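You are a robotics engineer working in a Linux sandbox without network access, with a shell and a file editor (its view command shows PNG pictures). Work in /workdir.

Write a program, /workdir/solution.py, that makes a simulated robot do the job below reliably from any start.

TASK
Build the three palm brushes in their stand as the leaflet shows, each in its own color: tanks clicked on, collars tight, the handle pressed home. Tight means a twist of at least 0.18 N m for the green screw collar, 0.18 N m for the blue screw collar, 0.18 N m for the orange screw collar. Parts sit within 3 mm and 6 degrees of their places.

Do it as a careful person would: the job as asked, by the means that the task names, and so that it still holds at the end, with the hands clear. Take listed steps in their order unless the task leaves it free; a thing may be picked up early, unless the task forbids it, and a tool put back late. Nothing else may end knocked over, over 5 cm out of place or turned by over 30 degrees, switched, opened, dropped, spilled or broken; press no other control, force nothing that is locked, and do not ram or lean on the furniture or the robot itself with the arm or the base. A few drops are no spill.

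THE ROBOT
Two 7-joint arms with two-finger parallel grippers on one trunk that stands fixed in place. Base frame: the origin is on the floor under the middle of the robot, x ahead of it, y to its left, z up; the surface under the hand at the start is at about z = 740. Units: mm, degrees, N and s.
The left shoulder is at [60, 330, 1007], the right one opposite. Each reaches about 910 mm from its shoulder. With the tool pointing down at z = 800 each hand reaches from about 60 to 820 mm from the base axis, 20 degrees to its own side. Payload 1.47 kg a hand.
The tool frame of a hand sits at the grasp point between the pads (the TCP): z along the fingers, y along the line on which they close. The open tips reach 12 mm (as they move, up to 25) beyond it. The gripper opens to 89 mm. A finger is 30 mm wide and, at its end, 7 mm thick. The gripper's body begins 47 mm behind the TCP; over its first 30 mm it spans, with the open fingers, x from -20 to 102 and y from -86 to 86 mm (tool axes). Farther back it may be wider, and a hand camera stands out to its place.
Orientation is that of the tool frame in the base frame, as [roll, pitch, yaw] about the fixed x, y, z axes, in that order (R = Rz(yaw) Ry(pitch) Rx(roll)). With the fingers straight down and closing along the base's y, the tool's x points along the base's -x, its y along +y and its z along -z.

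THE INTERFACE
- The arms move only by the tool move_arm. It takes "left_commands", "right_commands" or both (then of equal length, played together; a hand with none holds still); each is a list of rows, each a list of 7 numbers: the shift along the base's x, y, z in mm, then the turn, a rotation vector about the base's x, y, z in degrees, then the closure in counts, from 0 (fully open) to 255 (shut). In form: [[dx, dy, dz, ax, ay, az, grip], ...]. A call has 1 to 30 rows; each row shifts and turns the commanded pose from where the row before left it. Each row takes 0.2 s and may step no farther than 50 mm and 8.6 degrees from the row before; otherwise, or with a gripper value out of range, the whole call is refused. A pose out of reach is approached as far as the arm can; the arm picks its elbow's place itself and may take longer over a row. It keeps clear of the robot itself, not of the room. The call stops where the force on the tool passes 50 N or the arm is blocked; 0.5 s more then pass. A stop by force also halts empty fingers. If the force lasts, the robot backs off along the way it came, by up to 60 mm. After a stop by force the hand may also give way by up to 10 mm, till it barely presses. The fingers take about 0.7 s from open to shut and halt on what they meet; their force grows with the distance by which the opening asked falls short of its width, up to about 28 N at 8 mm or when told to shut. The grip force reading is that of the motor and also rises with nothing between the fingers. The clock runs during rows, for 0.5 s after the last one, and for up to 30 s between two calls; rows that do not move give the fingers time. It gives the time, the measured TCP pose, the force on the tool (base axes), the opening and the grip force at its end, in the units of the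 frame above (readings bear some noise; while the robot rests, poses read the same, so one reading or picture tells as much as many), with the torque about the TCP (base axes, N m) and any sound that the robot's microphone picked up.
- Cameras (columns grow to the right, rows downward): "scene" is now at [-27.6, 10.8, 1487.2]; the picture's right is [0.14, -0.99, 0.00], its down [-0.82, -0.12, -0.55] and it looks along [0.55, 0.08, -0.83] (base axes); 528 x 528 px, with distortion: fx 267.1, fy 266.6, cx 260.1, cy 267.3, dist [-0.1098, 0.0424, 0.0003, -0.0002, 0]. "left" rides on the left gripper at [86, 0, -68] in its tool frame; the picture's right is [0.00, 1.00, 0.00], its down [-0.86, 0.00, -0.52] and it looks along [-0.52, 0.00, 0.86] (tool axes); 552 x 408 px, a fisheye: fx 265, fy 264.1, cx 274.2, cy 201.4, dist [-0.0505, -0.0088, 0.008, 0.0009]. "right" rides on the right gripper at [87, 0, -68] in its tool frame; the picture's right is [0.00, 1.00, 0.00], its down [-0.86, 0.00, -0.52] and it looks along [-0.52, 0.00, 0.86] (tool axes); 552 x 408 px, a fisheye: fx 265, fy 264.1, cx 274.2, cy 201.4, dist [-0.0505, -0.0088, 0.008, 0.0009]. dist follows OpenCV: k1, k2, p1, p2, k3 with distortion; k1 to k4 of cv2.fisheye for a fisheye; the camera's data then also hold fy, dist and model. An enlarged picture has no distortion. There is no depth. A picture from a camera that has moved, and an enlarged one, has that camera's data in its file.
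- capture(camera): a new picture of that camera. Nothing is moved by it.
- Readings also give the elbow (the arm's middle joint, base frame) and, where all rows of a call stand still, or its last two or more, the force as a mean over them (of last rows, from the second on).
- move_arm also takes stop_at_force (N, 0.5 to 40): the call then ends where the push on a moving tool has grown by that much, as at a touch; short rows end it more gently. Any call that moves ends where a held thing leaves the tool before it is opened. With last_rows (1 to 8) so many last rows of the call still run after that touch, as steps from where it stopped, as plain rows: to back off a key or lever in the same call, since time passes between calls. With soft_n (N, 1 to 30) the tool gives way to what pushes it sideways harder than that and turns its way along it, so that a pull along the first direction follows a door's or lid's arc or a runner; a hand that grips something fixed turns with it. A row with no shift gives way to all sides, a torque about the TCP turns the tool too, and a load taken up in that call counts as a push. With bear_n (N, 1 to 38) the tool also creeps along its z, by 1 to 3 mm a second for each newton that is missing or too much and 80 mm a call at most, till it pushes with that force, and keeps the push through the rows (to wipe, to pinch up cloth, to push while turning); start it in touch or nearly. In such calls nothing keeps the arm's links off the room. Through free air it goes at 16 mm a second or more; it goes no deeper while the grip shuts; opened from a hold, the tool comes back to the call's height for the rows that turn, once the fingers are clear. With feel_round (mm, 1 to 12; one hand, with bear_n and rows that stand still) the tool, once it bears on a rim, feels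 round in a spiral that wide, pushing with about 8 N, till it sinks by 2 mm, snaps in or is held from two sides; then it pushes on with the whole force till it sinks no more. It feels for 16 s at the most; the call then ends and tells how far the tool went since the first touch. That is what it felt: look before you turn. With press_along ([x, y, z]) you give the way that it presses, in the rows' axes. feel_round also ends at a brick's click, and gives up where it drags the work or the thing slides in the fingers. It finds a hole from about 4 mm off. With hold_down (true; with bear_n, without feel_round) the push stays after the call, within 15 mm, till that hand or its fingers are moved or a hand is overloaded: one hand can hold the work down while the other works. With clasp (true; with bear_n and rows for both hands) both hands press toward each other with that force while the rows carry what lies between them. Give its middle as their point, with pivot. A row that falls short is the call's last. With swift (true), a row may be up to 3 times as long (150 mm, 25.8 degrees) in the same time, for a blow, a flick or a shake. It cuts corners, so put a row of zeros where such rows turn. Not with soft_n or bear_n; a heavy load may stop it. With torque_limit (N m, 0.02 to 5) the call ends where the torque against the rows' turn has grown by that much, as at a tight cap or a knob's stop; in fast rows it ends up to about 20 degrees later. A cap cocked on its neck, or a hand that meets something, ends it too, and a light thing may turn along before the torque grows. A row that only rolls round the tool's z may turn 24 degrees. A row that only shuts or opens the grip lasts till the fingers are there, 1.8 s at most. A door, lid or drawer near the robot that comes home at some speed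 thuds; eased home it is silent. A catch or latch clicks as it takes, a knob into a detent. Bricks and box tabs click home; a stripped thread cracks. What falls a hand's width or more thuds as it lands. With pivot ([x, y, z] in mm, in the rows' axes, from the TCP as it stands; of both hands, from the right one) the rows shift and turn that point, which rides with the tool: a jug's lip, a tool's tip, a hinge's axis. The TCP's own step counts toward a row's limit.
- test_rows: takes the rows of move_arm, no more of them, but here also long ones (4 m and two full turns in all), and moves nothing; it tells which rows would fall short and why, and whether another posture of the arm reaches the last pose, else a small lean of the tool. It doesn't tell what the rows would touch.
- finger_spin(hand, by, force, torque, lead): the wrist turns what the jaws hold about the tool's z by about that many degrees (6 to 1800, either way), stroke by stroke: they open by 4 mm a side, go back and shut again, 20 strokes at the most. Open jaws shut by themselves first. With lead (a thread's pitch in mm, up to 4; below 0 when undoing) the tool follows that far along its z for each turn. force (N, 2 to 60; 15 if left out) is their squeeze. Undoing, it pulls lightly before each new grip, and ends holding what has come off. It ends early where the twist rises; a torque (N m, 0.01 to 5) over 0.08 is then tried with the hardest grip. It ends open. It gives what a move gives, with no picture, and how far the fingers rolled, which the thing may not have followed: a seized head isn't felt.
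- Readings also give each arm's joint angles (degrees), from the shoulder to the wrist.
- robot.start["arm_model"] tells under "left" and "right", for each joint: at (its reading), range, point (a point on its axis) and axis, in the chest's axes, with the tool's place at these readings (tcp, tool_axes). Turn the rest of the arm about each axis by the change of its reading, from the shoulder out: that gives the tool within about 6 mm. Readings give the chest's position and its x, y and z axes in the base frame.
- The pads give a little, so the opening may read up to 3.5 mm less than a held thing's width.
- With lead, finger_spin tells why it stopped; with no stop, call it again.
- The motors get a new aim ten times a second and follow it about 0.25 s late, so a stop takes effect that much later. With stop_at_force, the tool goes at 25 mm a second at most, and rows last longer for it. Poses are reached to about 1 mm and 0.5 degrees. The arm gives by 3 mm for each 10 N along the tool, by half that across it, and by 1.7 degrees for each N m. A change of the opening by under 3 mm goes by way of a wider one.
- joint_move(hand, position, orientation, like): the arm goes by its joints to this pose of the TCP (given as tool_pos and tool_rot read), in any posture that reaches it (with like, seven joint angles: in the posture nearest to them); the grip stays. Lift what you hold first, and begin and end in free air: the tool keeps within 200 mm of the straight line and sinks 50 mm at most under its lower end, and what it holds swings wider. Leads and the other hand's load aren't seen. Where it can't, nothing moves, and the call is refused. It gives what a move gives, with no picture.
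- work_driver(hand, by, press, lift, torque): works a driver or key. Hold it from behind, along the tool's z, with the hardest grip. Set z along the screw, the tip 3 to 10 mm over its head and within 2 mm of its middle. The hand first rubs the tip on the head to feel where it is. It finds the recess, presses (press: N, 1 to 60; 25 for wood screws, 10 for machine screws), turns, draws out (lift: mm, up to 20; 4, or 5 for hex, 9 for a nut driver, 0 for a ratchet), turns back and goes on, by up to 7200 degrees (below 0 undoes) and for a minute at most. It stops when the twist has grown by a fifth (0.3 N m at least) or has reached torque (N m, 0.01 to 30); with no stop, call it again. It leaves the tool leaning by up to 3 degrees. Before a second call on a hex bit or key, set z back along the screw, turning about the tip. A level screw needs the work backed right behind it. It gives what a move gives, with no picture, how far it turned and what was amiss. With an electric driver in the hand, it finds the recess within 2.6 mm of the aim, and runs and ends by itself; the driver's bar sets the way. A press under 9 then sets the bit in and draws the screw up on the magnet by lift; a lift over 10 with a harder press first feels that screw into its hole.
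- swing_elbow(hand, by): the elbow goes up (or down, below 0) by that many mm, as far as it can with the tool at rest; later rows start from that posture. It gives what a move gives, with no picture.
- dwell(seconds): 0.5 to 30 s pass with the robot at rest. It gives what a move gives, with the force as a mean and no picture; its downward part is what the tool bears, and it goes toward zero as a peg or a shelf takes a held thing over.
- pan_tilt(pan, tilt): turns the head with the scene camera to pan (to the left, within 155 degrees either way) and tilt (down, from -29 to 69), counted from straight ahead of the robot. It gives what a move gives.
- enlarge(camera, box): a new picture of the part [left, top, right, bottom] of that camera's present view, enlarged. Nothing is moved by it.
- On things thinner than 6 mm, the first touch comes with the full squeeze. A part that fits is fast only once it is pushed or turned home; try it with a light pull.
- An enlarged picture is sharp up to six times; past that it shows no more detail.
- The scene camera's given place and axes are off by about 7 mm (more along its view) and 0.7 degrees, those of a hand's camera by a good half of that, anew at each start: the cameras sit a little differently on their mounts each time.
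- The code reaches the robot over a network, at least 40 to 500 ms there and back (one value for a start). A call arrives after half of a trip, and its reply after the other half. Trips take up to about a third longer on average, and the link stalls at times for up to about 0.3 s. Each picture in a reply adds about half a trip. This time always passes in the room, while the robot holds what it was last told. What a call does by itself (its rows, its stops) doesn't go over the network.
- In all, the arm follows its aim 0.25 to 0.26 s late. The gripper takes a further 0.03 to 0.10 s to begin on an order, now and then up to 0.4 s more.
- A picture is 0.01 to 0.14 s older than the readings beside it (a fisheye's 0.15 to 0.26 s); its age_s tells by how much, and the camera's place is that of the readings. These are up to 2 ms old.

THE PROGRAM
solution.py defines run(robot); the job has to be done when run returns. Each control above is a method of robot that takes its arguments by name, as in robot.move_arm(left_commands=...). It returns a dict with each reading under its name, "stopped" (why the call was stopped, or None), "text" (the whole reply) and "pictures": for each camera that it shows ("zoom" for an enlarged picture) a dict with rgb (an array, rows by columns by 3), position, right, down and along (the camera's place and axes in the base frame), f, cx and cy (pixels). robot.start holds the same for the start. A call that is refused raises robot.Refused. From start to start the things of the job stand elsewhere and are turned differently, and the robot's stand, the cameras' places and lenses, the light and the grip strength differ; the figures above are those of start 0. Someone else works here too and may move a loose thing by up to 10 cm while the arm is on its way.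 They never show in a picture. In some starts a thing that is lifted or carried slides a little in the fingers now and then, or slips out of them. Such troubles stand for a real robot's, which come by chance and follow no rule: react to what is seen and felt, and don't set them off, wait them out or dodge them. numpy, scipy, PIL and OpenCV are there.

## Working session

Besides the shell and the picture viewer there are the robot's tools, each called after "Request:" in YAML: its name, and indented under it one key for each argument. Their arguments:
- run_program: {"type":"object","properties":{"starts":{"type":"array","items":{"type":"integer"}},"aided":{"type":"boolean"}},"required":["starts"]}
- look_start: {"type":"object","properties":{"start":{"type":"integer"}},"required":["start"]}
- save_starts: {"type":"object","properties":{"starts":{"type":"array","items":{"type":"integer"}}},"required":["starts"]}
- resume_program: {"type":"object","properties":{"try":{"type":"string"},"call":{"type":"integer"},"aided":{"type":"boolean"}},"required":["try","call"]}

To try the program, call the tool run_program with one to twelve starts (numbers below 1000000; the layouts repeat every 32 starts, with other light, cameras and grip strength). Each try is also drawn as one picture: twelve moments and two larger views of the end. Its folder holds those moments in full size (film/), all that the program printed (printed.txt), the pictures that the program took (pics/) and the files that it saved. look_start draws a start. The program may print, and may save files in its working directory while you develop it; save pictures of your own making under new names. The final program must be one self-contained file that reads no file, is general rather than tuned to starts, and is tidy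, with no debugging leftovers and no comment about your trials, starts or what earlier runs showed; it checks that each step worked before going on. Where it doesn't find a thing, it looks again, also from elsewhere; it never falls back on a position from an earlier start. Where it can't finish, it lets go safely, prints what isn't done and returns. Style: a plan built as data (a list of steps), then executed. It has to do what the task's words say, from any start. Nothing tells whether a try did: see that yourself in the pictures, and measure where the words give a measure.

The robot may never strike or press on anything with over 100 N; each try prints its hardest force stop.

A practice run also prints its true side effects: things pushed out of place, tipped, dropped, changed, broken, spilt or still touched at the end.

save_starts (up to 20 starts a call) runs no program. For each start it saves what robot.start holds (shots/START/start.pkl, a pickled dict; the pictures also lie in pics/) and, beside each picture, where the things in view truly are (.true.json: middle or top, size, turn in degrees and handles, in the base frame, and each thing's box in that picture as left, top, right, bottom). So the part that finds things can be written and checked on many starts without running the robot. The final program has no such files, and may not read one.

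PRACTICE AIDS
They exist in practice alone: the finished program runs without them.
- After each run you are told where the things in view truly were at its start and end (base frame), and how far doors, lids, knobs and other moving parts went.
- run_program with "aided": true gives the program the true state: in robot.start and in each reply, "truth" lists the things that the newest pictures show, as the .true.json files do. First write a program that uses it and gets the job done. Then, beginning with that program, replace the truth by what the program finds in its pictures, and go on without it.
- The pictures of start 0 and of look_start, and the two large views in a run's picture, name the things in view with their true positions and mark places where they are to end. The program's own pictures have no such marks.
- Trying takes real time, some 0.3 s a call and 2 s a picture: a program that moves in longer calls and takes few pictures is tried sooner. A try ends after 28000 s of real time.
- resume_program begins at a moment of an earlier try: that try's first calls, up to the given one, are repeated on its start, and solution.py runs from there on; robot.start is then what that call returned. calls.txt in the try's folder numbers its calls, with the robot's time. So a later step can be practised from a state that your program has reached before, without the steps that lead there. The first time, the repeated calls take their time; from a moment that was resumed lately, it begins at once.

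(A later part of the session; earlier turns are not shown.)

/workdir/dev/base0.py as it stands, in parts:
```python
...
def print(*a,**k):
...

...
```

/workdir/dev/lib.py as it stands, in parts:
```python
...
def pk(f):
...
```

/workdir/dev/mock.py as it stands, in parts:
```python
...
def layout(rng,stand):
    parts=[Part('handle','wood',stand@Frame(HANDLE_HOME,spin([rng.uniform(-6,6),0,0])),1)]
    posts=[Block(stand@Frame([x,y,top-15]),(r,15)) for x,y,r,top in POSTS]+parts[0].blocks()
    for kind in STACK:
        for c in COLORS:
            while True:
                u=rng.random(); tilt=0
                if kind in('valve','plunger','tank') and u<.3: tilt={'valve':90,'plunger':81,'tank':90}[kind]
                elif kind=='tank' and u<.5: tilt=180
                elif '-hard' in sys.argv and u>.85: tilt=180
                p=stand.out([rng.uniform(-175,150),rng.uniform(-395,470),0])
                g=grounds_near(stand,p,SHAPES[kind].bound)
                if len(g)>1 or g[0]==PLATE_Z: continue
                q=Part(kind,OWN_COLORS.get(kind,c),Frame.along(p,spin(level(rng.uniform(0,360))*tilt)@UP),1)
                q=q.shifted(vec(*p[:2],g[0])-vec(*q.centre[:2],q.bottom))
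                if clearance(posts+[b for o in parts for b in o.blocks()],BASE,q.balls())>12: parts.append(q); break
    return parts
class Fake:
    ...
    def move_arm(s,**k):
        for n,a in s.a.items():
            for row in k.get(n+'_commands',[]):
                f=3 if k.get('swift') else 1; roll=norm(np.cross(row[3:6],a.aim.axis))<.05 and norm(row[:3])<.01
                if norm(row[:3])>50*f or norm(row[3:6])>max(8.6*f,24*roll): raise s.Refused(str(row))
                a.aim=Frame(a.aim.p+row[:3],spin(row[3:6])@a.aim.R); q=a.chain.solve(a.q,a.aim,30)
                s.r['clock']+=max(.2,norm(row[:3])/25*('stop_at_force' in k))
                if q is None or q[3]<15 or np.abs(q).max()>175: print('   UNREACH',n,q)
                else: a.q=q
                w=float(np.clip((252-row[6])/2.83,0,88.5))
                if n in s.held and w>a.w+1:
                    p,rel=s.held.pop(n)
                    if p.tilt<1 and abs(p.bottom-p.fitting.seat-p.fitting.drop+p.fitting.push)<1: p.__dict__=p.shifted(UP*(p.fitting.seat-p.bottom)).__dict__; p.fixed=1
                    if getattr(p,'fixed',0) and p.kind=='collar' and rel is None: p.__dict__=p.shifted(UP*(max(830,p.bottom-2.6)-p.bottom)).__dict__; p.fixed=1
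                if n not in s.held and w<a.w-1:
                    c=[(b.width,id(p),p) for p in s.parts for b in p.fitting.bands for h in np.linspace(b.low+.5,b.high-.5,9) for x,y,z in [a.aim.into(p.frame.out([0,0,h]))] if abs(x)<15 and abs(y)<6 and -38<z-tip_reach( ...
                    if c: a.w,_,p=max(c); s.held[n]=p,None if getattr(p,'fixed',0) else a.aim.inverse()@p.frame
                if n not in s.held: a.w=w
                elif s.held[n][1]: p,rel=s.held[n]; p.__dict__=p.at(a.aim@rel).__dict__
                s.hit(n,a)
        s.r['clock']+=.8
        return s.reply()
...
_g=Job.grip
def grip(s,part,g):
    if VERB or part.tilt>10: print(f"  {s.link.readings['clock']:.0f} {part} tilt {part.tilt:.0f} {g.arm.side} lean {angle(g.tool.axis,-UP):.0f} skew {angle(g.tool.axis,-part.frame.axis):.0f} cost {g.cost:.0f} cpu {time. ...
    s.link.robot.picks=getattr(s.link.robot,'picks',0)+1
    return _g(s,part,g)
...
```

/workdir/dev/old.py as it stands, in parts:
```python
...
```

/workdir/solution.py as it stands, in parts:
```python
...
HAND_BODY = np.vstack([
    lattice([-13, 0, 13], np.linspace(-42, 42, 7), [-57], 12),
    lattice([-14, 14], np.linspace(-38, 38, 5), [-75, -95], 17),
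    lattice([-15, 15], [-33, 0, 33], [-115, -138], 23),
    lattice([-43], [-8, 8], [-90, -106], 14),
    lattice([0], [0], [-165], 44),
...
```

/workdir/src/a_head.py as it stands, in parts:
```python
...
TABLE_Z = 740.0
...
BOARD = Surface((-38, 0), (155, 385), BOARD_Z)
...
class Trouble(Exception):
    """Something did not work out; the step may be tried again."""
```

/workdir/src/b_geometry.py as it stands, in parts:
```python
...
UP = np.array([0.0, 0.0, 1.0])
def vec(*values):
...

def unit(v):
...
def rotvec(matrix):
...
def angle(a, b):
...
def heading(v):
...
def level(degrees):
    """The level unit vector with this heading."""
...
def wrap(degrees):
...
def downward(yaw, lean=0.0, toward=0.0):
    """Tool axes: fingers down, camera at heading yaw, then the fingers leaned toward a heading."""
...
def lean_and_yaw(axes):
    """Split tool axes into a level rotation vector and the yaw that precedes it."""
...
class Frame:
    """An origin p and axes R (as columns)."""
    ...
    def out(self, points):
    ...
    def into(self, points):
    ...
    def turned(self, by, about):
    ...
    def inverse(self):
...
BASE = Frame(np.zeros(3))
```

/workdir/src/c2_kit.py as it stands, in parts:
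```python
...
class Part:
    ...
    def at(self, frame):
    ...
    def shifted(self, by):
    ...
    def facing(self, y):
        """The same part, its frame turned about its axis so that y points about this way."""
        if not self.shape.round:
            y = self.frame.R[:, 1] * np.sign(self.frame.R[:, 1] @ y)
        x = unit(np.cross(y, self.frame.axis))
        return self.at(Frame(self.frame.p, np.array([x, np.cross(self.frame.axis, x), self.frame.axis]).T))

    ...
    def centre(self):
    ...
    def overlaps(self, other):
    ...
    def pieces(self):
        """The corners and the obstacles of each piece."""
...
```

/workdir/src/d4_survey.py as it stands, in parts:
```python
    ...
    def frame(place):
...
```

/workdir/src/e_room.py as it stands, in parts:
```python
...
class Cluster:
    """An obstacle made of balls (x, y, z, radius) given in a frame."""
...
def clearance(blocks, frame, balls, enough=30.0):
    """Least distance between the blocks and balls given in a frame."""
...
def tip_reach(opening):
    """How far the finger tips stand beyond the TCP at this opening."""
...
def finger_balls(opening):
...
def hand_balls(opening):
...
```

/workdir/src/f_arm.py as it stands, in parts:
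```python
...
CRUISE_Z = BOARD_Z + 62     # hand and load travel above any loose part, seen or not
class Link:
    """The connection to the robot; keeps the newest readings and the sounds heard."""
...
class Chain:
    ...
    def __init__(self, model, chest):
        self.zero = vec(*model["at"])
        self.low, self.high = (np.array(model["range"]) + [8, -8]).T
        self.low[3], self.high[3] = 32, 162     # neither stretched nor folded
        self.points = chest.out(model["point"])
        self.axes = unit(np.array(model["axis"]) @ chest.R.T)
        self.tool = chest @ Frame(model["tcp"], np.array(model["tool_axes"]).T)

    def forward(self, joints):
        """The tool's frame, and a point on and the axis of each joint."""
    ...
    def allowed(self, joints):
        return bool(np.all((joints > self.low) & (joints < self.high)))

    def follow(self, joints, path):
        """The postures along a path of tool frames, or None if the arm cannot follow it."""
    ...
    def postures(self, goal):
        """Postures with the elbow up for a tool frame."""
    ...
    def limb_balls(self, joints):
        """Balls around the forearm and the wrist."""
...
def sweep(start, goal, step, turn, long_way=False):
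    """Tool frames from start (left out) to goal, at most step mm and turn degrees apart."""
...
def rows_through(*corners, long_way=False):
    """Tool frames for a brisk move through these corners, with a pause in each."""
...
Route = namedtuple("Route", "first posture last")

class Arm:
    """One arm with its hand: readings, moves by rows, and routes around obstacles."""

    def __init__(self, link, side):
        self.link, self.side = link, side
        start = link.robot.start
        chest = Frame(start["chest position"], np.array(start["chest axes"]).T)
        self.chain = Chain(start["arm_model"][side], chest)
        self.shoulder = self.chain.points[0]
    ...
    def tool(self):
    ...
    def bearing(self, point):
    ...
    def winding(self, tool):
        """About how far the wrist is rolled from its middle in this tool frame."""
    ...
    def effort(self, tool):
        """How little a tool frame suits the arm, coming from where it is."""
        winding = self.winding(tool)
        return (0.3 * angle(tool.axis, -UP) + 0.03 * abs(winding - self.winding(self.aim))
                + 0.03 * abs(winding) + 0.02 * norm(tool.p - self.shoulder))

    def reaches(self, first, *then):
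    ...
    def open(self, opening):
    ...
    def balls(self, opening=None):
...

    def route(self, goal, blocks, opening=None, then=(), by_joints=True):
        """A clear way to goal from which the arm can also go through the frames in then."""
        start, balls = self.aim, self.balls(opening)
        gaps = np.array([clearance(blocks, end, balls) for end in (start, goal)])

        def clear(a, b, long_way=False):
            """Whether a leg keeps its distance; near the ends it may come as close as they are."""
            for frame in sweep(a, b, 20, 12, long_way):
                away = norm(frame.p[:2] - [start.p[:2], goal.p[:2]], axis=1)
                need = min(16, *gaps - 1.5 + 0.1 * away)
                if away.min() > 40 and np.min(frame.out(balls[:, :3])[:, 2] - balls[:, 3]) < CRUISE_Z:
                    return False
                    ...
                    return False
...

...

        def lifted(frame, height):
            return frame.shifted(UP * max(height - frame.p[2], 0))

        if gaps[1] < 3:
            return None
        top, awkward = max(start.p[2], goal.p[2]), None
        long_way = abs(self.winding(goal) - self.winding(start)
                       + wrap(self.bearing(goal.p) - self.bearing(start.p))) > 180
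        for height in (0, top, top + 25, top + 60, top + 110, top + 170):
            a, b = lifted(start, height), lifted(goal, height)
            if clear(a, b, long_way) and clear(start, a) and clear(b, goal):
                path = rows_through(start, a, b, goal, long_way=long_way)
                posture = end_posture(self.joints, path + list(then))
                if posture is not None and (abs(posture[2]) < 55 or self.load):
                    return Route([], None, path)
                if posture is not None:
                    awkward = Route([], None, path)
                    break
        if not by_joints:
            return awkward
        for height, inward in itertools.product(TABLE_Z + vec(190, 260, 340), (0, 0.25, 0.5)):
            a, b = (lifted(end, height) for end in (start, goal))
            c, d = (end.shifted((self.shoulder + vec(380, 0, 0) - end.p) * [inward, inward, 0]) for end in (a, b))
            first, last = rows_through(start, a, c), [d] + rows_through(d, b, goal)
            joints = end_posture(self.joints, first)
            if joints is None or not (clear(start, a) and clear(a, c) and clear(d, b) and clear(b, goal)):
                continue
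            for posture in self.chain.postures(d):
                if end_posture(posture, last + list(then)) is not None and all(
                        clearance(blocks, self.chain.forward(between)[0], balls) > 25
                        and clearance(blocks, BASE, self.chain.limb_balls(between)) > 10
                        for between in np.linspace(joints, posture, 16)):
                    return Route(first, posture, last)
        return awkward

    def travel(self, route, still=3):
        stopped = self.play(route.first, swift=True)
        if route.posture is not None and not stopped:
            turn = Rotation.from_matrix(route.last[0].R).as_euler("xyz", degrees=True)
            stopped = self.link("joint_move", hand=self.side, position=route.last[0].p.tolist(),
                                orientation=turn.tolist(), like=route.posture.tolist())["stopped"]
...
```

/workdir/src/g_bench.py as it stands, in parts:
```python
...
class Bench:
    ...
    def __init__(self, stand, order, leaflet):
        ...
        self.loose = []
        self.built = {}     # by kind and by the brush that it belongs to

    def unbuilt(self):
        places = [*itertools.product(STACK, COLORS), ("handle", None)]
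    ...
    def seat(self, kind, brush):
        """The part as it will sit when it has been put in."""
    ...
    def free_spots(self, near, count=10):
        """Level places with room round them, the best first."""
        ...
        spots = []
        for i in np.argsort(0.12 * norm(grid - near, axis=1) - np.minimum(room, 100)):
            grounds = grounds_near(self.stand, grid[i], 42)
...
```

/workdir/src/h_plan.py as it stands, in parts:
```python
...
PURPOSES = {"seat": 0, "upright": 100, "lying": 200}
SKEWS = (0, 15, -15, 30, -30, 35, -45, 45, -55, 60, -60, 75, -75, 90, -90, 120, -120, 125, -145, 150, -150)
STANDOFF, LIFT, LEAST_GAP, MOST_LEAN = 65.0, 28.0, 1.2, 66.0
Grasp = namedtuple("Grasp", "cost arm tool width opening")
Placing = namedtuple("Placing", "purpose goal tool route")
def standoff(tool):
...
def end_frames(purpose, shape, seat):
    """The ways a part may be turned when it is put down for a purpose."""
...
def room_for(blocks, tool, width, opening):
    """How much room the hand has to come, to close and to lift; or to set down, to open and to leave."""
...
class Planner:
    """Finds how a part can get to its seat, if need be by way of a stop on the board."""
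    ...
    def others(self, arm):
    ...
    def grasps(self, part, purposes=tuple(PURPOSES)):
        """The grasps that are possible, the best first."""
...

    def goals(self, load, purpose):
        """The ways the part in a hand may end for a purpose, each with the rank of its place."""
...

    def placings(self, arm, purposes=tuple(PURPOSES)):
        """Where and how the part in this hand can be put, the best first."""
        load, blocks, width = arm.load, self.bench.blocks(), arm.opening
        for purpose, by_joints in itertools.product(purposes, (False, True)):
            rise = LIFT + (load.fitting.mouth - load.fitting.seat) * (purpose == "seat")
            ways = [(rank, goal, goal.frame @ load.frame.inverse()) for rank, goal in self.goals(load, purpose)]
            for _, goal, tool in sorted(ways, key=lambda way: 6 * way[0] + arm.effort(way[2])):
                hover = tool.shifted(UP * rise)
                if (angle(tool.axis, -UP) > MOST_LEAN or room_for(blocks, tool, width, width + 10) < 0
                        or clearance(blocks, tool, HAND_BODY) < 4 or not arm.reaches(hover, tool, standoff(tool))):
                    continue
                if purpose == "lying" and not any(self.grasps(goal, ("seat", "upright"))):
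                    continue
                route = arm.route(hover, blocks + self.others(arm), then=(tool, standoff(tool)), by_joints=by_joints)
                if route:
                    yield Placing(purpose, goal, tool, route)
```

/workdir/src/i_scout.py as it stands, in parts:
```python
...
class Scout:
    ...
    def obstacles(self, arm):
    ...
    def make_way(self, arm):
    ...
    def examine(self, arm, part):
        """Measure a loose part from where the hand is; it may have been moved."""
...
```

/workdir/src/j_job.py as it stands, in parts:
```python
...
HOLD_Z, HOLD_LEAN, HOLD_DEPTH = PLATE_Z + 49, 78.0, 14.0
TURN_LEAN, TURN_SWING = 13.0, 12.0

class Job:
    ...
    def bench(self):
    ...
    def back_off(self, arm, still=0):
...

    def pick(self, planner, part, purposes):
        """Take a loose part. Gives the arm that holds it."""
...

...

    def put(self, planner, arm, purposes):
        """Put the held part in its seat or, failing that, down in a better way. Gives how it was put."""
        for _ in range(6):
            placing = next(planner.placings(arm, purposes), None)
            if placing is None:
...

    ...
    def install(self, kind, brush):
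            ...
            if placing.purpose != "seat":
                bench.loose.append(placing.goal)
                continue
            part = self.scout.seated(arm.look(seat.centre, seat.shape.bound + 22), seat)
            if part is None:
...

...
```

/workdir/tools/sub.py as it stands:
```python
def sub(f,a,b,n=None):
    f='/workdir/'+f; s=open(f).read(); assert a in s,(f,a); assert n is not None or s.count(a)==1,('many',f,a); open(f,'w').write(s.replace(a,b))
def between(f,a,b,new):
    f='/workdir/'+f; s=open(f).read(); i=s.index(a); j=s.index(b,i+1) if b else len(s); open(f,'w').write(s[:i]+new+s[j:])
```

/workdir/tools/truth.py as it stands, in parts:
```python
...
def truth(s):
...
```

```bash
cd /workdir && python3 - <<'E'
import sys; sys.path.insert(0,'tools'); from truth import truth
for s in range(16):
    T=truth(s); print(s,len(T),[(t['name'].split()[-1],int(t['tilt']),*map(int,t['centre'])) for t in T if t['tilt']>8])
E
cat > /tmp/dbg.py <<'E'
src=open('/workdir/dev/mock.py').read()
a,b=src.split("for seed in [int")
exec(a)
_b=Job.bring
def bring(s,arm,tool,*k):
    r=_b(s,arm,tool,*k)
    if not r: print('    no route',arm.side,tool.p,lean_and_yaw(tool.R),clearance(s.scout.obstacles(arm),standoff(tool),arm.balls(k[0])),arm.opening)
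    return r
Job.bring=bring
exec("for seed in [int"+b)
E
timeout 500 python3 /tmp/dbg.py -v 0 2>&1 | cut -c1-200 | sed -n 4,32p
```

```text
0 16 [('button', 36, 618, -347, 757), ('collar', 29, 679, -128, 759), ('tank', 90, 444, 498, 764)]
1 16 [('button', 34, 633, 44, 757), ('collar', 25, 632, -193, 758), ('head', 17, 294, 151, 764)]
2 16 [('collar', 22, 684, -185, 757), ('collar', 28, 680, 14, 759), ('head', 24, 687, 363, 766)]
3 16 [('button', 31, 591, -400, 756), ('button', 42, 681, -148, 758), ('head', 25, 686, 170, 767), ('tank', 180, 429, 469, 764)]
4 16 [('button', 35, 683, -20, 757)]
5 16 [('button', 21, 347, -135, 755), ('tank', 90, 714, 53, 764)]
6 16 [('tank', 19, 394, 395, 770)]
7 16 [('button', 24, 251, -209, 755), ('head', 25, 513, 391, 767)]
8 16 [('button', 33, 683, -191, 757), ('collar', 23, 683, -124, 757), ('plunger', 90, 795, -246, 749)]
9 16 [('head', 25, 686, 46, 767), ('head', 19, 348, 294, 765)]
10 16 [('button', 23, 250, -224, 755), ('button', 38, 258, -92, 758), ('tank', 180, 463, 419, 764), ('tank', 15, 603, 277, 769)]
11 16 [('button', 27, 253, -230, 756), ('collar', 25, 258, -114, 758), ('tank', 180, 494, 475, 764), ('valve', 90, 589, 24, 747)]
12 16 [('collar', 21, 354, -201, 756), ('head', 20, 348, 132, 765), ('head', 25, 686, 108, 767), ('tank', 18, 697, 349, 770)]
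13 16 [('collar', 15, 598, -339, 754), ('plunger', 99, 595, -15, 752), ('valve', 90, 249, 62, 747)]
14 16 [('head', 19, 593, 142, 765), ('head', 18, 370, 450, 765)]
15 16 []
  114 red valve tilt 0 left lean 0 skew 0 cost 23 cpu 4
  135 red valve tilt 90 left lean 15 skew 90 cost 231 cpu 6
  158 red valve tilt 90 left lean 55 skew 35 cost 178 cpu 11
  184 red valve tilt 0 right lean 0 skew 0 cost 21 cpu 13
  208 red valve tilt 0 left lean 0 skew 0 cost 20 cpu 13
  230 green tank tilt 0 left lean 0 skew 0 cost 15 cpu 14
    no route left [561.4 431.1 775.6] (array([ -0., -60.,   0.]), -6.7492338511350094e-15) 30.0 56.890459363957596
    no route left [561.8 428.2 775.6] (array([ 15.5, -58. ,   0. ]), 14.999999999999993) 30.0 56.890459363957596
    no route left [561.4 431.1 775.6] (array([ -0., -60.,   0.]), -6.7492338511350094e-15) 30.0 67.13780918727915
  256 blue tank tilt 180 left lean 60 skew 120 cost 253 cpu 17
  282 blue tank tilt 90 left lean 61 skew 30 cost 65 cpu 19
  310 orange tank tilt 90 left lean 60 skew 30 cost 54 cpu 19
    no route left [660.5 200.4 787.6] (array([22.2, 12. , -0. ]), -24.74269054880929) 30.0 56.890459363957596
    no route left [660.5 200.4 787.6] (array([22.2, 12. , -0. ]), -24.74269054880929) 30.0 38.16254416961131
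  335 white plunger tilt 81 left lean 9 skew 90 cost 221 cpu 25
    no route left [596.  202.9 783.6] (array([15., 26., -0.]), -30.00000000000003) 30.0 27.915194346289752
    no route left [596.  202.9 783.6] (array([15., 26., -0.]), -30.00000000000003) 30.0 38.16254416961131
  353 white plunger tilt 90 left lean 0 skew 90 cost 217 cpu 30
    no route left [596.  202.9 783.6] (array([15., 26., -0.]), -30.00000000000003) 30.0 27.915194346289752
    no route left [596.  202.9 783.6] (array([15., 26., -0.]), -30.00000000000003) 30.0 38.16254416961131
  371 white plunger tilt 90 left lean 0 skew 90 cost 217 cpu 33
    no route left [596.  202.9 783.6] (array([15., 26., -0.]), -30.00000000000003) 30.0 27.915194346289752
    no route left [596.  202.9 783.6] (array([15., 26., -0.]), -30.00000000000003) 30.0 38.16254416961131
  389 white plunger tilt 90 left lean 0 skew 90 cost 217 cpu 38
    no route left [596.  202.9 783.6] (array([15., 26., -0.]), -30.00000000000003) 30.0 27.915194346289752
    no route left [596.  202.9 783.6] (array([15., 26., -0.]), -30.00000000000003) 30.0 38.16254416961131
  407 white plunger tilt 90 left lean 0 skew 90 cost 217 cpu 42
  TROUBLE the white plunger could not be set upright
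0 [608.   -9.5   0. ] clock 423 picks 17 jm 5 cpu 43
```

```bash
cd /workdir && python3 - <<'E'
exec(open('tools/sub.py').read())
sub('src/h_plan.py','SKEWS = (0, 15, -15, 30, -30, 35,','SKEWS = (0, 15, -15, 25, 30, -30, 35,')
between('src/h_plan.py','    def goals','    def placings','''    def goals(self, arm, purpose):
        """The ways the part in a hand may end for a purpose, each with its cost."""
        load = arm.load
        spots = [self.seat.frame.p] if purpose == "seat" else self.bench.free_spots(self.seat.centre)
        for (rank, spot), axes in itertools.product(enumerate(spots), end_frames(purpose, load.shape, self.seat)):
            goal = load.at(Frame(spot, axes))
            goal = goal.shifted(UP * load.fitting.drop if purpose == "seat" else spot - [*goal.centre[:2], goal.bottom])
            averted = angle(goal.frame.axis, -level(arm.bearing(spot)))     # it will be taken from its top end
            yield 6 * rank + 0.5 * averted * (purpose == "lying"), goal

''')
sub('src/h_plan.py','''            ways = [(rank, goal, goal.frame @ load.frame.inverse()) for rank, goal in self.goals(load, purpose)]
            for _, goal, tool in sorted(ways, key=lambda way: 6 * way[0] + arm.effort(way[2])):''','''            ways = [(cost, goal, goal.frame @ load.frame.inverse()) for cost, goal in self.goals(arm, purpose)]
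            for _, goal, tool in sorted(ways, key=lambda way: way[0] + arm.effort(way[2])):''')
sub('src/f_arm.py','''        for height, inward in itertools.product(TABLE_Z + vec(190, 260, 340), (0, 0.25, 0.5)):
            a, b = (lifted(end, height) for end in (start, goal))
            c, d = (end.shifted((self.shoulder + vec(380, 0, 0) - end.p) * [inward, inward, 0]) for end in (a, b))
''','''        for rise, height, inward in itertools.product((400, 20), TABLE_Z + vec(190, 260, 340), (0, 0.25, 0.5)):
            a, b = (lifted(end, min(height, end.p[2] + rise)) for end in (start, goal))
            c, d = (lifted(end, height).shifted((self.shoulder + vec(380, 0, 0) - end.p) * [inward, inward, 0])
                    for end in (a, b))
''')
sub('src/g_bench.py','''        self.built = {}     # by kind and by the brush that it belongs to
''','''        self.built = {}     # by kind and by the brush that it belongs to
        self.stops = []     # where parts have been set down on their way
''')
sub('src/g_bench.py','''        for i in np.argsort(0.12 * norm(grid - near, axis=1) - np.minimum(room, 100)):''','''        used = sum(norm(grid - stop, axis=1) < 50 for stop in self.stops[-3:-1])
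        for i in np.argsort(0.12 * norm(grid - near, axis=1) - np.minimum(room, 100) + 20 * used):''')
sub('src/j_job.py','''                bench.loose.append(placing.goal)
''','''                bench.loose.append(placing.goal)
                bench.stops.append(placing.goal.centre)
''')
sub('dev/mock.py','''                if clearance(posts''','''                if kind not in('valve','plunger') and tilt==0 and rng.random()<.3:
                    R=SHAPES[kind].pieces[0].profile[:,0].max(); t=rng.uniform(np.degrees(np.arcsin(6.2/R)),np.degrees(np.arcsin(11.5/R))-8*(kind=='tank'))
                    e=rng.choice([0,0,0,180,180,180,90,-90]); n=level(e); at=vec(*BOARD.centre,0)+n*[*BOARD.half,0]+level(e+90)*[*BOARD.half,0]*rng.uniform(-.9,.9)
                    fr=Frame(stand.out(at)+n*(12/np.tan(np.radians(t))-R)+UP*TABLE_Z); q=q.at(fr.turned(level(e+90)*t,fr.p+n*R))
                elif tilt in(90,81) and rng.random()<.6:
                    e=rng.choice([0,180]); n=level(e); q=q.shifted(vec(0,0,TABLE_Z-q.bottom)); q=q.shifted(n*(rng.uniform(0,20)+155-((q.corners-stand.out([-38,0,0]))@n).min()))
                if clearance(posts''')
E
(timeout 560 python3 dev/mock.py 0 2 4 6 8 10 2>&1 | uniq -c | cut -c1-200 > tmp/a.txt &  timeout 560 python3 dev/mock.py 1 3 5 7 9 11 2>&1 | uniq -c | cut -c1-200 > tmp/b.txt; wait); head -40 tmp/a.txt tmp/b.txt
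```

```text
==> tmp/a.txt <==
      1   TROUBLE there is no place for the blue head
      1 0 [608.   -9.5   0. ] clock 80 picks 2 jm 3 cpu 62
      1    joint move with load
      1   TROUBLE the blue collar is out of reach
      1 2 [608.   -5.2   0. ] clock 752 picks 18 jm 6 cpu 42
      1 Traceback (most recent call last):
      1   File "/workdir/dev/mock.py", line 91, in <module>
      1     try: run(r)
      1          ~~~^^^
      1   File "/workdir/src/j_job.py", line 244, in run
      1     step.action(job)
      1     ~~~~~~~~~~~^^^^^
      1   File "/workdir/src/j_job.py", line 236, in <lambda>
      1     Step("put in the handle", lambda job: job.install("handle", None)),
      1                                           ~~~~~~~~~~~^^^^^^^^^^^^^^^^
      1   File "/workdir/src/j_job.py", line 129, in install
      1     arm = self.pick(planner, min(alike, key=lambda part: norm(part.centre - seat.centre)), tuple(PURPOSES))
      1   File "/workdir/src/j_job.py", line 45, in pick
      1     for grasp in planner.grasps(part, purposes):
      1                  ~~~~~~~~~~~~~~^^^^^^^^^^^^^^^^
      1   File "/workdir/src/h_plan.py", line 113, in grasps
      1     and arm.reaches(standoff(tool), tool, tool.shifted(UP * LIFT))):
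      1         ~~~~~~~~~~~^^^^^^^^^^^^^^^^^^^^^^^^^^^^^^^^^^^^^^^^^^^^^^^
      1   File "/workdir/src/f_arm.py", line 189, in reaches
      1     return any(self.chain.follow(joints, then) is not None for joints in self.chain.postures(first))
      1   File "/workdir/src/f_arm.py", line 189, in <genexpr>
      1     return any(self.chain.follow(joints, then) is not None for joints in self.chain.postures(first))
      1                                                                          ~~~~~~~~~~~~~~~~~~~^^^^^^^
      1   File "/workdir/src/f_arm.py", line 94, in postures
      1     joints[6] = rotvec(turn) @ goal.axis * np.sign(axes[6] @ tool.axis)
      1                 ~~~~~~^^^^^^
      1   File "/workdir/src/b_geometry.py", line 20, in rotvec
      1     return Rotation.from_matrix(matrix).as_rotvec(degrees=True)
      1            ~~~~~~~~~~~~~~~~~~~~^^^^^^^^
      1   File "scipy/spatial/transform/_rotation.pyx", line 1143, in scipy.spatial.transform._rotation.Rotation.from_matrix
      1 ValueError: Non-positive determinant (left-handed or null coordinate frame) in rotation matrix 0: [[ 0.   0.   0. ]
      1  [ 0.   0.  -0.1]
      1  [-0.  -0.1  1. ]].

==> tmp/b.txt <==
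      1   TROUBLE there is no place for the red valve
      1 1 [508.   92.6   0. ] clock 142 picks 5 jm 2 cpu 43
      1    joint move with load
      1   TROUBLE the blue collar is out of reach
      1 3 [608.  -14.5   0. ] clock 766 picks 19 jm 7 cpu 40
      1   TROUBLE there is no way to grasp the red valve
      1 5 [558.   71.2   0. ] clock 140 picks 4 jm 3 cpu 5
      1   TROUBLE there is no way to grasp the red valve
      1 7 [608.   84.6   0. ] clock 152 picks 5 jm 2 cpu 6
      1    joint move with load
      1   TROUBLE there is no place for the green collar
      1 9 [508.  -7.   0.] clock 484 picks 19 jm 8 cpu 89
      1   TROUBLE there is no way to grasp the red valve
      1 11 [458.   24.9   0. ] clock 201 picks 7 jm 3 cpu 20
```

```bash
cd /workdir && python3 - <<'E'
exec(open('tools/sub.py').read())
sub('src/c2_kit.py','np.sign(self.frame.R[:, 1] @ y)','np.copysign(1, self.frame.R[:, 1] @ y)')
E
cat > /tmp/dbg.py <<'E'
src=open('/workdir/dev/mock.py').read()
a,b=src.split("for seed in [int")
exec(a)
_p=Planner.placings
def placings(s,arm,purposes):
    for p in _p(s,arm,purposes): yield p
    load,blocks,width=arm.load,s.bench.blocks(),arm.opening
    print('NOPLACE',arm.side,arm.tool.p,arm.joints,lean_and_yaw(arm.tool.R),load.frame.p,load.frame.axis*100,clearance(blocks,arm.aim,arm.balls()))
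    for pu in purposes:
        c=Counter()
        for cost,goal in s.goals(arm,pu):
            tool=goal.frame@load.frame.inverse()
            c['lean' if angle(tool.axis,-UP)>MOST_LEAN else 'room' if room_for(blocks,tool,width,width+10)<0 else 'body' if clearance(blocks,tool,HAND_BODY)<4 else 'reach' if not arm.reaches(tool.shifted(UP*30),tool,standoff(tool)) else 'route']+=1
        print(pu,c)
Planner.placings=placings
exec("for seed in [int"+b)
E
(timeout 500 python3 /tmp/dbg.py -v 0 2>&1 | cut -c1-250 | tail -7 &  timeout 500 python3 /tmp/dbg.py -v 1 2>&1 | cut -c1-250 | tail -7; wait)
```

```text
  135 red valve tilt 0 right lean 45 skew 45 cost 92 cpu 13
NOPLACE right [ 480.2 -240.8  823. ] [ 61.8  19.2 -32.1 128.9 -41.1  56.1 135. ] (array([-43.5, -11.6,   0. ]), -74.99993108262022) [-24.8  -0.   36. ] [ 70.7   0.  -70.7] 3.620509721322012
seat Counter({'route': 14, 'reach': 10})
upright Counter({'reach': 153, 'route': 73, 'room': 14})
lying Counter({'room': 240, 'lean': 240})
  TROUBLE there is no place for the red valve
1 [508.   92.6   0. ] clock 142 picks 5 jm 2 cpu 45
  73 blue head tilt 27 left lean 27 skew 0 cost 22 cpu 2
NOPLACE left [396.2 296.4 811.5] [ -17.6   -7.2    8.9  157.7 -118.3   -5.6   96.1] (array([ -0. , -26.9,   0. ]), -15.000000000000043) [ 0.  -0.  36.6] [  -0.    0. -100.] 24.057917725295617
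seat Counter({'route': 24})
upright Counter({'route': 236, 'reach': 4})
lying Counter({'lean': 480})
  TROUBLE there is no place for the blue head
0 [608.   -9.5   0. ] clock 80 picks 2 jm 3 cpu 64
```

```bash
cd /workdir && python3 - <<'E'
exec(open('dev/lib.py').read())
mx=0
for f in glob.glob('runs/*/calls.pkl'):
    C=[c for c in pk(f) if 'left_joint angles' in c['r']]
    for c in C:
        if 'out of reach' in c['r']['text']: print(f,c['n'],c['r']['left_joint angles'],c['r']['right_joint angles'],[l[-90:] for l in c['r']['text'].split('\n') if 'out of reach' in l])
    J=np.array([c['r'][s+'_joint angles'] for c in C for s in('left','right')]); print(f,J.min(0),J.max(0))
s=pickle.load(open('shots/0/start.pkl','rb')); m=s['arm_model']['left']; P=np.array(m['point']+[m['tcp']]); print(norm(np.diff(P,axis=0),axis=1))
E
```

```text
runs/015_start11/calls.pkl [-137.5  -36.1   -9.2   83.6  -27.8   52.7 -142.2] [ 27.7  36.9 146.  146.9  27.8  84.9  90.5]
runs/015_start8/calls.pkl [-155.6  -36.8  -21.2   66.5  -45.     5.4 -138.1] [ 29.4  52.5 138.  155.1  21.6  89.4 114.2]
runs/017_start0/calls.pkl [ 36.9  45.3  -3.4  59.7  -9.  -75.7   3.8] [ 39.7  51.   10.6 141.5  31.8  70.5  24.4]
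runs/018_start0/calls.pkl 96 [45.1, 53.4, -5.3, 135.2, 39.7, -81.5, 9.1] [40.6, 59.9, 7.5, 23.9, -5.6, 97.6, 16.2] ['s far as the arm can: row 1 (row 1: the arm is stretched; short by 4.0 mm and 2.0 degrees)']
runs/018_start0/calls.pkl 97 [45.1, 53.3, -5.3, 135.2, 39.7, -81.5, 9.1] [40.2, 64.3, 6.3, 24.2, -2.7, 97.0, 22.0] [' far as the arm can: row 3 (row 3: the arm is stretched; short by 10.0 mm and 2.0 degrees)']
runs/018_start0/calls.pkl 117 [45.1, 53.4, -5.3, 135.2, 39.7, -81.5, 9.1] [38.0, 73.5, 4.7, 18.1, 5.3, 96.6, 49.2] ['s far as the arm can: row 2 (row 2: the arm is stretched; short by 2.0 mm and 3.0 degrees)']
runs/018_start0/calls.pkl [ 37.1  39.6  -5.3  18.1  -7.1 -86.7   6. ] [ 48.6  73.5   8.6 151.1  46.3  97.6  56.2]
runs/016_start0/calls.pkl [-118.7  -27.2   -3.3   37.6  -15.6  -80.    -4.6] [ 44.4  52.3 136.3 159.4  42.7  90.4  24.8]
runs/015_start3/calls.pkl [ -76.5  -40.2  -26.    45.1  -49.5    6.8 -137.8] [ 30.5  60.1  75.3 143.3  36.1  84.9 114.4]
[  0.  293.   52.6 351.2   0.  123.2 149.8]
```

```bash
cd /workdir && cat > /tmp/f.py <<'E'
exec(open('/workdir/dev/lib.py').read())
class R: start=pickle.load(open('/workdir/shots/0/start.pkl','rb'))
for i in range(16):
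    s=pickle.load(open(f'/workdir/shots/{i}/start.pkl','rb')); print(s['chest position'][2],end=' ')
l=Link(R); L,Rt=Arm(l,'left'),Arm(l,'right'); print(L.shoulder)
for j4 in (18,24,30,34,40,60,140,150,157,162,168):
    t,p,a=L.chain.forward(vec(0,20,0,j4,0,60,0)); print(j4,round(norm(p[4]-p[0])),end='; ')
print(t.into(p[4]),t.into(p[5]),t.into(p[6]))
axis=vec(0,0,838)
hold=Frame([0,0,HOLD_Z],downward(0,78,0))@Frame([0,0,-14]); H=[Cluster(hold,hand_balls(47))]
for lean in (0,4,7,10,13,16):
    print(lean,[round(clearance(H,(Frame([0,0,833.5],downward(yaw,lean,yaw+180))@Frame([0,0,-tip_reach(50.6)])),HAND_BODY)) for yaw in range(0,70,10)],[round(clearance(H,(Frame([0,0,833.5],downward(yaw,lean,yaw+180))@Frame([0,0,-tip_reach(50.6)])),finger_balls(60))) for yaw in range(0,70,10)])
for x in (458,508,558,608):
  for y in (0,50,186):
    out=[]
    for h in (-15,0,15):
        hold=Frame([x,y,HOLD_Z],downward(h,78,h))@Frame([0,0,-14]); out.append([[ (int(q[3]),int(q[5])) for q in a.chain.postures(standoff(hold))][:1] for a in (L,Rt)])
    print(x,y,out,[[int(q[3]) for q in L.chain.postures(standoff(Frame([x,y,855],downward(0,lean,180))))][:1] for lean in (0,4,7,10,13)])
E
python3 /tmp/f.py
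```

```text
1006.9 1006.9 1006.9 1007.0 1007.1 1007.0 1007.0 1007.0 1007.0 1007.0 1007.1 1006.9 1007.1 1007.1 1007.1 1006.9 [  60.   330.  1006.9]
18 648; 24 649; 30 648; 34 646; 40 642; 60 615; 140 342; 150 293; 157 258; 162 232; 168 201; [ -76.1    0.  -246.8] [ -76.1    0.  -246.8] [  -0.1   -0.  -149.8]
0 [2, 1, 2, 5, 4, -1, -4] [6, 6, 4, 4, 4, 5, 4]
4 [10, 8, 9, 11, 11, 5, 0] [7, 7, 5, 5, 4, 4, 3]
7 [15, 14, 14, 15, 16, 10, 3] [7, 7, 6, 5, 4, 4, 2]
10 [21, 20, 20, 20, 21, 14, 7] [8, 8, 6, 5, 4, 4, 2]
13 [27, 26, 25, 25, 25, 18, 11] [9, 8, 7, 5, 4, 4, 1]
16 [30, 30, 30, 30, 29, 22, 14] [8, 7, 6, 5, 4, 3, 1]
458 0 [[[(148, -68)], [(128, 81)]], [[(142, 75)], [(142, 75)]], [[(128, 81)], [(148, -68)]]] [[110], [106], [102], [99], [95]]
458 50 [[[(157, -75)], [(117, 82)]], [[(139, -84)], [(133, 75)]], [[(137, 80)], [(135, -84)]]] [[117], [113], [109], [106], [102]]
458 186 [[[], [(84, 87)]], [[], [(105, 76)]], [[(149, -84)], [(121, 68)]]] [[131], [126], [123], [119], [115]]
508 0 [[[(144, -71)], [(124, 78)]], [[(139, 72)], [(139, 72)]], [[(124, 78)], [(144, -71)]]] [[100], [95], [91], [86], [82]]
508 50 [[[(152, -79)], [(115, 80)]], [[(136, -84)], [(130, 72)]], [[(134, 77)], [(142, 68)]]] [[108], [102], [98], [94], [90]]
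508 186 [[[], [(81, 84)]], [[(160, -79)], [(102, 73)]], [[(145, -86)], [(117, 65)]]] [[121], [116], [112], [108], [104]]
558 0 [[[(135, -85)], [(120, 76)]], [[(134, 70)], [(134, 70)]], [[(120, 76)], [(135, -85)]]] [[88], [82], [77], [71], [65]]
558 50 [[[(145, -78)], [(110, 77)]], [[(142, 70)], [(126, 69)]], [[(129, 75)], [(136, 65)]]] [[96], [90], [85], [80], [75]]
558 186 [[[], [(76, 81)]], [[(154, -81)], [(98, 70)]], [[(138, -85)], [(112, 61)]]] [[110], [104], [100], [95], [91]]
608 0 [[[(129, -80)], [(115, 73)]], [[(128, 66)], [(128, 66)]], [[(115, 73)], [(129, -80)]]] [[74], [65], [58], [47], []]
608 50 [[[(136, -85)], [(105, 74)]], [[(135, 67)], [(120, 66)]], [[(124, 72)], [(130, 61)]]] [[82], [75], [69], [62], [52]]
608 186 [[[], [(70, 78)]], [[(146, -78)], [(93, 66)]], [[(143, 70)], [(106, 57)]]] [[98], [91], [86], [80], [74]]
```

```bash
cd /workdir && python3 - <<'E'
exec(open('tools/sub.py').read())
between('src/f_arm.py','    def route(','    def travel','''    def route(self, goal, blocks, opening=None, then=(), by_joints=True):
        """A clear way to goal from which the arm can also go through the frames in then, or None."""
        router, awkward = Router(self, goal, blocks, opening, list(then)), None
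        for route, posture in router.routes(by_joints):
            if abs(posture[2]) < 55 or self.load:   # else the elbow has drifted far round
                return route
            awkward = awkward or route
        return awkward

''')
sub('src/f_arm.py','''class Arm:''','''def lifted(frame, height):
    return frame.shifted(UP * max(height - frame.p[2], 0))


class Router:
    """Searches for a way from where an arm is to a goal."""

    def __init__(self, arm, goal, blocks, opening, then):
        self.arm, self.chain, self.blocks, self.then = arm, arm.chain, blocks, then
        self.start, self.goal, self.balls = arm.aim, goal, arm.balls(opening)
        self.gaps = np.array([clearance(blocks, end, self.balls) for end in (self.start, goal)])
        self.long_way = abs(arm.winding(goal) - arm.winding(self.start)
                            + wrap(arm.bearing(goal.p) - arm.bearing(self.start.p))) > 180

    def clear(self, *corners, long_way=False):
        """Whether these legs keep their distance; near the ends they may come as close as those are."""
        for a, b in zip(corners, corners[1:]):
            for frame in sweep(a, b, 20, 12, long_way):
                away = norm(frame.p[:2] - [self.start.p[:2], self.goal.p[:2]], axis=1)
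                need = min(16, *self.gaps - 1.5 + 0.1 * away)
                lowest = np.min(frame.out(self.balls[:, :3])[:, 2] - self.balls[:, 3])
                if away.min() > 40 and lowest < CRUISE_Z or clearance(self.blocks, frame, self.balls, need + 1) < need:
                    return False
        return True

    def posture_after(self, joints, path):
        postures = self.chain.follow(joints, path)
        if postures and clearance(self.blocks, BASE, np.vstack([*map(self.chain.limb_balls, postures)]), 1) > 0:
            return postures[-1]
        return None

    def ways_out(self, end, height, upright):
        """Clear pairs of corners that lead from an end into free air."""
        axes = downward(lean_and_yaw(end.R)[1]) if upright else end.R
        homeward = (self.arm.shoulder + vec(400, 0, 0) - end.p) * [1, 1, 0]
        for first in (lifted(end, height), end.shifted(UP * 20), end.shifted(-50 * end.axis)):
            for share in (0, 0.3, 0.7) * self.clear(end, first):
                second = Frame(lifted(end, height).p + share * homeward, axes)
                if self.clear(first, second):
                    yield first, second

    def routes(self, by_joints):
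        """Routes, the simplest first, each with the posture in which it ends."""
        start, goal, top = self.start, self.goal, max(self.start.p[2], self.goal.p[2])
        if self.gaps[1] < 1:
            return
        for height in (0, top, top + 25, top + 60, top + 110, top + 170):
            a, b = lifted(start, height), lifted(goal, height)
            if self.clear(a, b, long_way=self.long_way) and self.clear(start, a) and self.clear(b, goal):
                path = rows_through(start, a, b, goal, long_way=self.long_way)
                posture = self.posture_after(self.arm.joints, path + self.then)
                if posture is not None:
                    yield Route([], None, path), posture
                    break
        for upright, height in itertools.product((True, False), TABLE_Z + vec(190, 260, 340)):
            for corners in self.ways_out(start, height, upright):
                first = rows_through(start, *corners)
                joints = self.posture_after(self.arm.joints, first)
                if joints is not None:
                    for b, d in itertools.islice(self.ways_out(goal, height, upright), 5):
                        yield from self.crossings(first, joints, [d] + rows_through(d, b, goal), by_joints)
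                    break

    def crossings(self, first, joints, last, by_joints):
        """Routes that join two paths through free air."""
        for long_way in (self.long_way, not self.long_way):
            path = rows_through(first[-1], last[0], long_way=long_way) + last
            posture = self.posture_after(joints, path + self.then)
            if posture is not None and self.clear(first[-1], last[0], long_way=long_way):
                yield Route([], None, first + path), posture
        for posture in self.chain.postures(last[0]) if by_joints else ():
            if self.posture_after(posture, last + self.then) is not None and all(
                    clearance(self.blocks, self.chain.forward(between)[0], self.balls) > 25
                    and clearance(self.blocks, BASE, self.chain.limb_balls(between)) > 10
                    for between in np.linspace(joints, posture, 16)):
                yield Route(first, posture, last), posture


class Arm:''')
sub('src/f_arm.py','''        self.low[3], self.high[3] = 32, 162     # neither stretched nor folded''','''        self.low[3], self.high[3] = 36, 166     # neither stretched nor folded''')
sub('src/f_arm.py','''        return bool(np.all((joints > self.low) & (joints < self.high)))''','''        return bool(np.all((joints > self.low) & (joints < self.high)) and 42 < joints[3] < 160)''')
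sub('src/f_arm.py','''        winding = self.winding(tool)
        return (0.3 * angle(tool.axis, -UP) + 0.03 * abs(winding - self.winding(self.aim))
                + 0.03 * abs(winding) + 0.02 * norm(tool.p - self.shoulder))''','''        winding, reach = self.winding(tool), norm(tool.p - 250 * tool.axis - self.shoulder)
        return (0.3 * angle(tool.axis, -UP) + 0.03 * abs(winding - self.winding(self.aim)) + 0.03 * abs(winding)
                + 0.02 * norm(tool.p - self.shoulder) + 0.15 * max(280 - reach, 0, reach - 660))''')
sub('src/j_job.py','TURN_LEAN, TURN_SWING = 13.0, 12.0','TURN_LEAN, TURN_SWING = 8.0, 16.0')
# cap route attempts
sub('src/h_plan.py','''    def placings(self, arm, purposes=tuple(PURPOSES)):''','''    def placings(self, arm):''')
between('src/h_plan.py','''        load, blocks, width = arm.load, self.bench.blocks(), arm.opening''',None,'''        load, blocks, width = arm.load, self.bench.blocks(), arm.opening

        def possible(purpose, goal, tool, rise):
            return (angle(tool.axis, -UP) <= MOST_LEAN and room_for(blocks, tool, width, width + 10) >= 0
                    and clearance(blocks, tool, HAND_BODY) >= 4
                    and arm.reaches(tool.shifted(UP * rise), tool, standoff(tool))
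                    and (purpose != "lying" or any(self.grasps(goal, ("seat", "upright")))))

        for purpose in PURPOSES:
            rise = LIFT + (load.fitting.mouth - load.fitting.seat) * (purpose == "seat")
            ways = [(cost, goal, goal.frame @ load.frame.inverse()) for cost, goal in self.goals(arm, purpose)]
            ways.sort(key=lambda way: way[0] + arm.effort(way[2]))
            for by_joints in (False, True):
                for _, goal, tool in itertools.islice((way for way in ways if possible(purpose, *way[1:], rise)), 6):
                    route = arm.route(tool.shifted(UP * rise), blocks + self.others(arm),
                                      then=(tool, standoff(tool)), by_joints=by_joints)
                    if route:
                        yield Placing(purpose, goal, tool, route)

    def endwise(self, part):
        """Grasps on the two ends of a lying part, good only for moving it."""
        length, blocks = part.shape.height, self.bench.blocks(part)
        middle = vec(*part.centre[:2], part.bottom + 2 + tip_reach(length))
        arms = sorted(self.arms, key=lambda arm: norm(middle - arm.shoulder)) * (abs(part.tilt - 90) < 20)
        for across, arm, turn in itertools.product((0, 4, -4, 8, -8, 11, -11), arms, (90, -90)):
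            tool = Frame(middle, downward(heading(part.frame.axis) + turn)) @ Frame([across, 0, 0])
            if room_for(blocks, tool, length, length + 12) >= 0.5 and arm.reaches(standoff(tool), tool):
                yield Grasp(0, arm, tool, length, length + 12)
''')
between('src/j_job.py','    def pick(','    def grip','''    def pick(self, part, grasps):
        """Take a loose part by the first of its grasps that can be reached. Gives the arm, or None."""
        seen_by = None
        for _ in range(5):
            for grasp in itertools.islice(grasps(part), 12):
                arm, there = grasp.arm, standoff(grasp.tool)
                if arm is seen_by and norm(there.p - arm.aim.p) < 15 and norm(rotvec(there.R @ arm.aim.R.T)) < 20:
                    return self.grip(part, grasp)
                self.scout.make_way(arm)
                if self.bring(arm, grasp.tool, grasp.opening, grasp.tool.shifted(UP * LIFT)):
                    break
            else:
                return None
            part, seen_by = self.scout.examine(arm, part), arm
        raise Trouble(f"the views of the {part} do not agree")

    def set_aside(self, arm):
        """Put the held part on a free spot, turned as it is."""
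        load = arm.load.at(arm.aim @ arm.load.frame)
        for spot in self.bench.free_spots(load.centre):
            shift = spot - [*load.centre[:2], load.bottom]
            tool = arm.aim.shifted(shift)
            route = arm.route(tool.shifted(UP * LIFT), self.scout.obstacles(arm), then=(tool, standoff(tool)))
            if route:
                arm.travel(route)
                arm.shift(-UP * (LIFT + 3), step=3, stop_at_force=4)
                self.back_off(arm)
                self.bench.loose.append(load.shifted(shift))
                return
        raise Trouble(f"there is no place for the {load}")

    def free_up(self, part):
        """Move a part that cannot be grasped properly, or else one of its neighbours."""
        bench = self.bench
        near = sorted(bench.loose, key=lambda other: norm(other.centre - part.centre))
        for other in [other for other in near if other.shape.round and norm(other.centre - part.centre) < 110]:
            planner = Planner(bench, self.arms, other)
            arm = self.pick(other, lambda it: itertools.chain(planner.grasps(it, ("upright", "lying")),
                                                              planner.endwise(it)))
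            if arm:
                return self.set_aside(arm)
        bench.loose = [other for other in bench.loose if not other.overlaps(part)]
        self.scout.mirages.append(part)
        raise Trouble(f"there is no way to grasp the {part}")

''')
sub('src/j_job.py','''            arm = self.pick(planner, min(alike, key=lambda part: norm(part.centre - seat.centre)), tuple(PURPOSES))
            self.link.sounds.clear()
            placing = self.put(planner, arm, tuple(PURPOSES))''','''            part = min(alike, key=lambda part: norm(part.centre - seat.centre))
            arm = self.pick(part, planner.grasps)
            if arm is None:
                self.free_up(part)
                continue
            self.link.sounds.clear()
            placing = self.put(planner, arm)''')
sub('src/j_job.py','def put(self, planner, arm, purposes)','def put(self, planner, arm)')
sub('src/j_job.py','planner.placings(arm, purposes)','planner.placings(arm)')
sub('src/c2_kit.py','''        x = unit(np.cross(y, self.frame.axis))
''','''        if abs(y @ self.frame.axis) > 0.9:
            return self
        x = unit(np.cross(y, self.frame.axis))
''')
sub('dev/mock.py',"                    if c: a.w","""                    c=[(p.shape.height,0,p) for p in s.parts if abs(p.frame.axis@a.aim.R[:,1])>.9 and norm(a.aim.into(p.centre)-[0,0,18])<16] or c
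                    if c: a.w""")
E
(timeout 570 python3 dev/mock.py 0 2 4 6 8 10 2>&1 | uniq -c | cut -c1-200 > tmp/a.txt &  timeout 570 python3 dev/mock.py 1 3 5 7 9 11 2>&1 | uniq -c | cut -c1-200 > tmp/b.txt; wait); tail -n 30 tmp/a.txt tmp/b.txt
```

```text
==> tmp/a.txt <==
      1 0 [608.   -9.5   0. ] clock 910 picks 23 jm 7 cpu 46
      1 2 [608.   -5.2   0. ] clock 843 picks 19 jm 6 cpu 34
      1 4 [558.   26.7   0. ] clock 887 picks 21 jm 7 cpu 37
      1    joint move with load
      1 6 [508.    1.5   0. ] clock 862 picks 20 jm 6 cpu 39
      1   TROUBLE there is no way to grasp the red valve
      1 8 [558.   98.1   0. ] clock 175 picks 6 jm 1 cpu 13
      1   TROUBLE there is no way to grasp the white plunger
      1 10 [608.  -18.8   0. ] clock 357 picks 12 jm 6 cpu 24

==> tmp/b.txt <==
      1   TROUBLE there is no place for the red valve
      1 1 [508.   92.6   0. ] clock 143 picks 5 jm 2 cpu 17
      1 3 [608.  -14.5   0. ] clock 845 picks 19 jm 7 cpu 34
      1   TROUBLE there is no way to grasp the red valve
      1 5 [558.   71.2   0. ] clock 141 picks 4 jm 3 cpu 6
      1    HIT right green collar -3.6
      1   TROUBLE the fingers missed the green collar
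      1 7 [608.   84.6   0. ] clock 232 picks 10 jm 2 cpu 18
      1    joint move with load
      1 9 [508.  -7.   0.] clock 903 picks 22 jm 10 cpu 51
      1   TROUBLE there is no way to grasp the red valve
      1 11 [458.   24.9   0. ] clock 218 picks 8 jm 2 cpu 20
```

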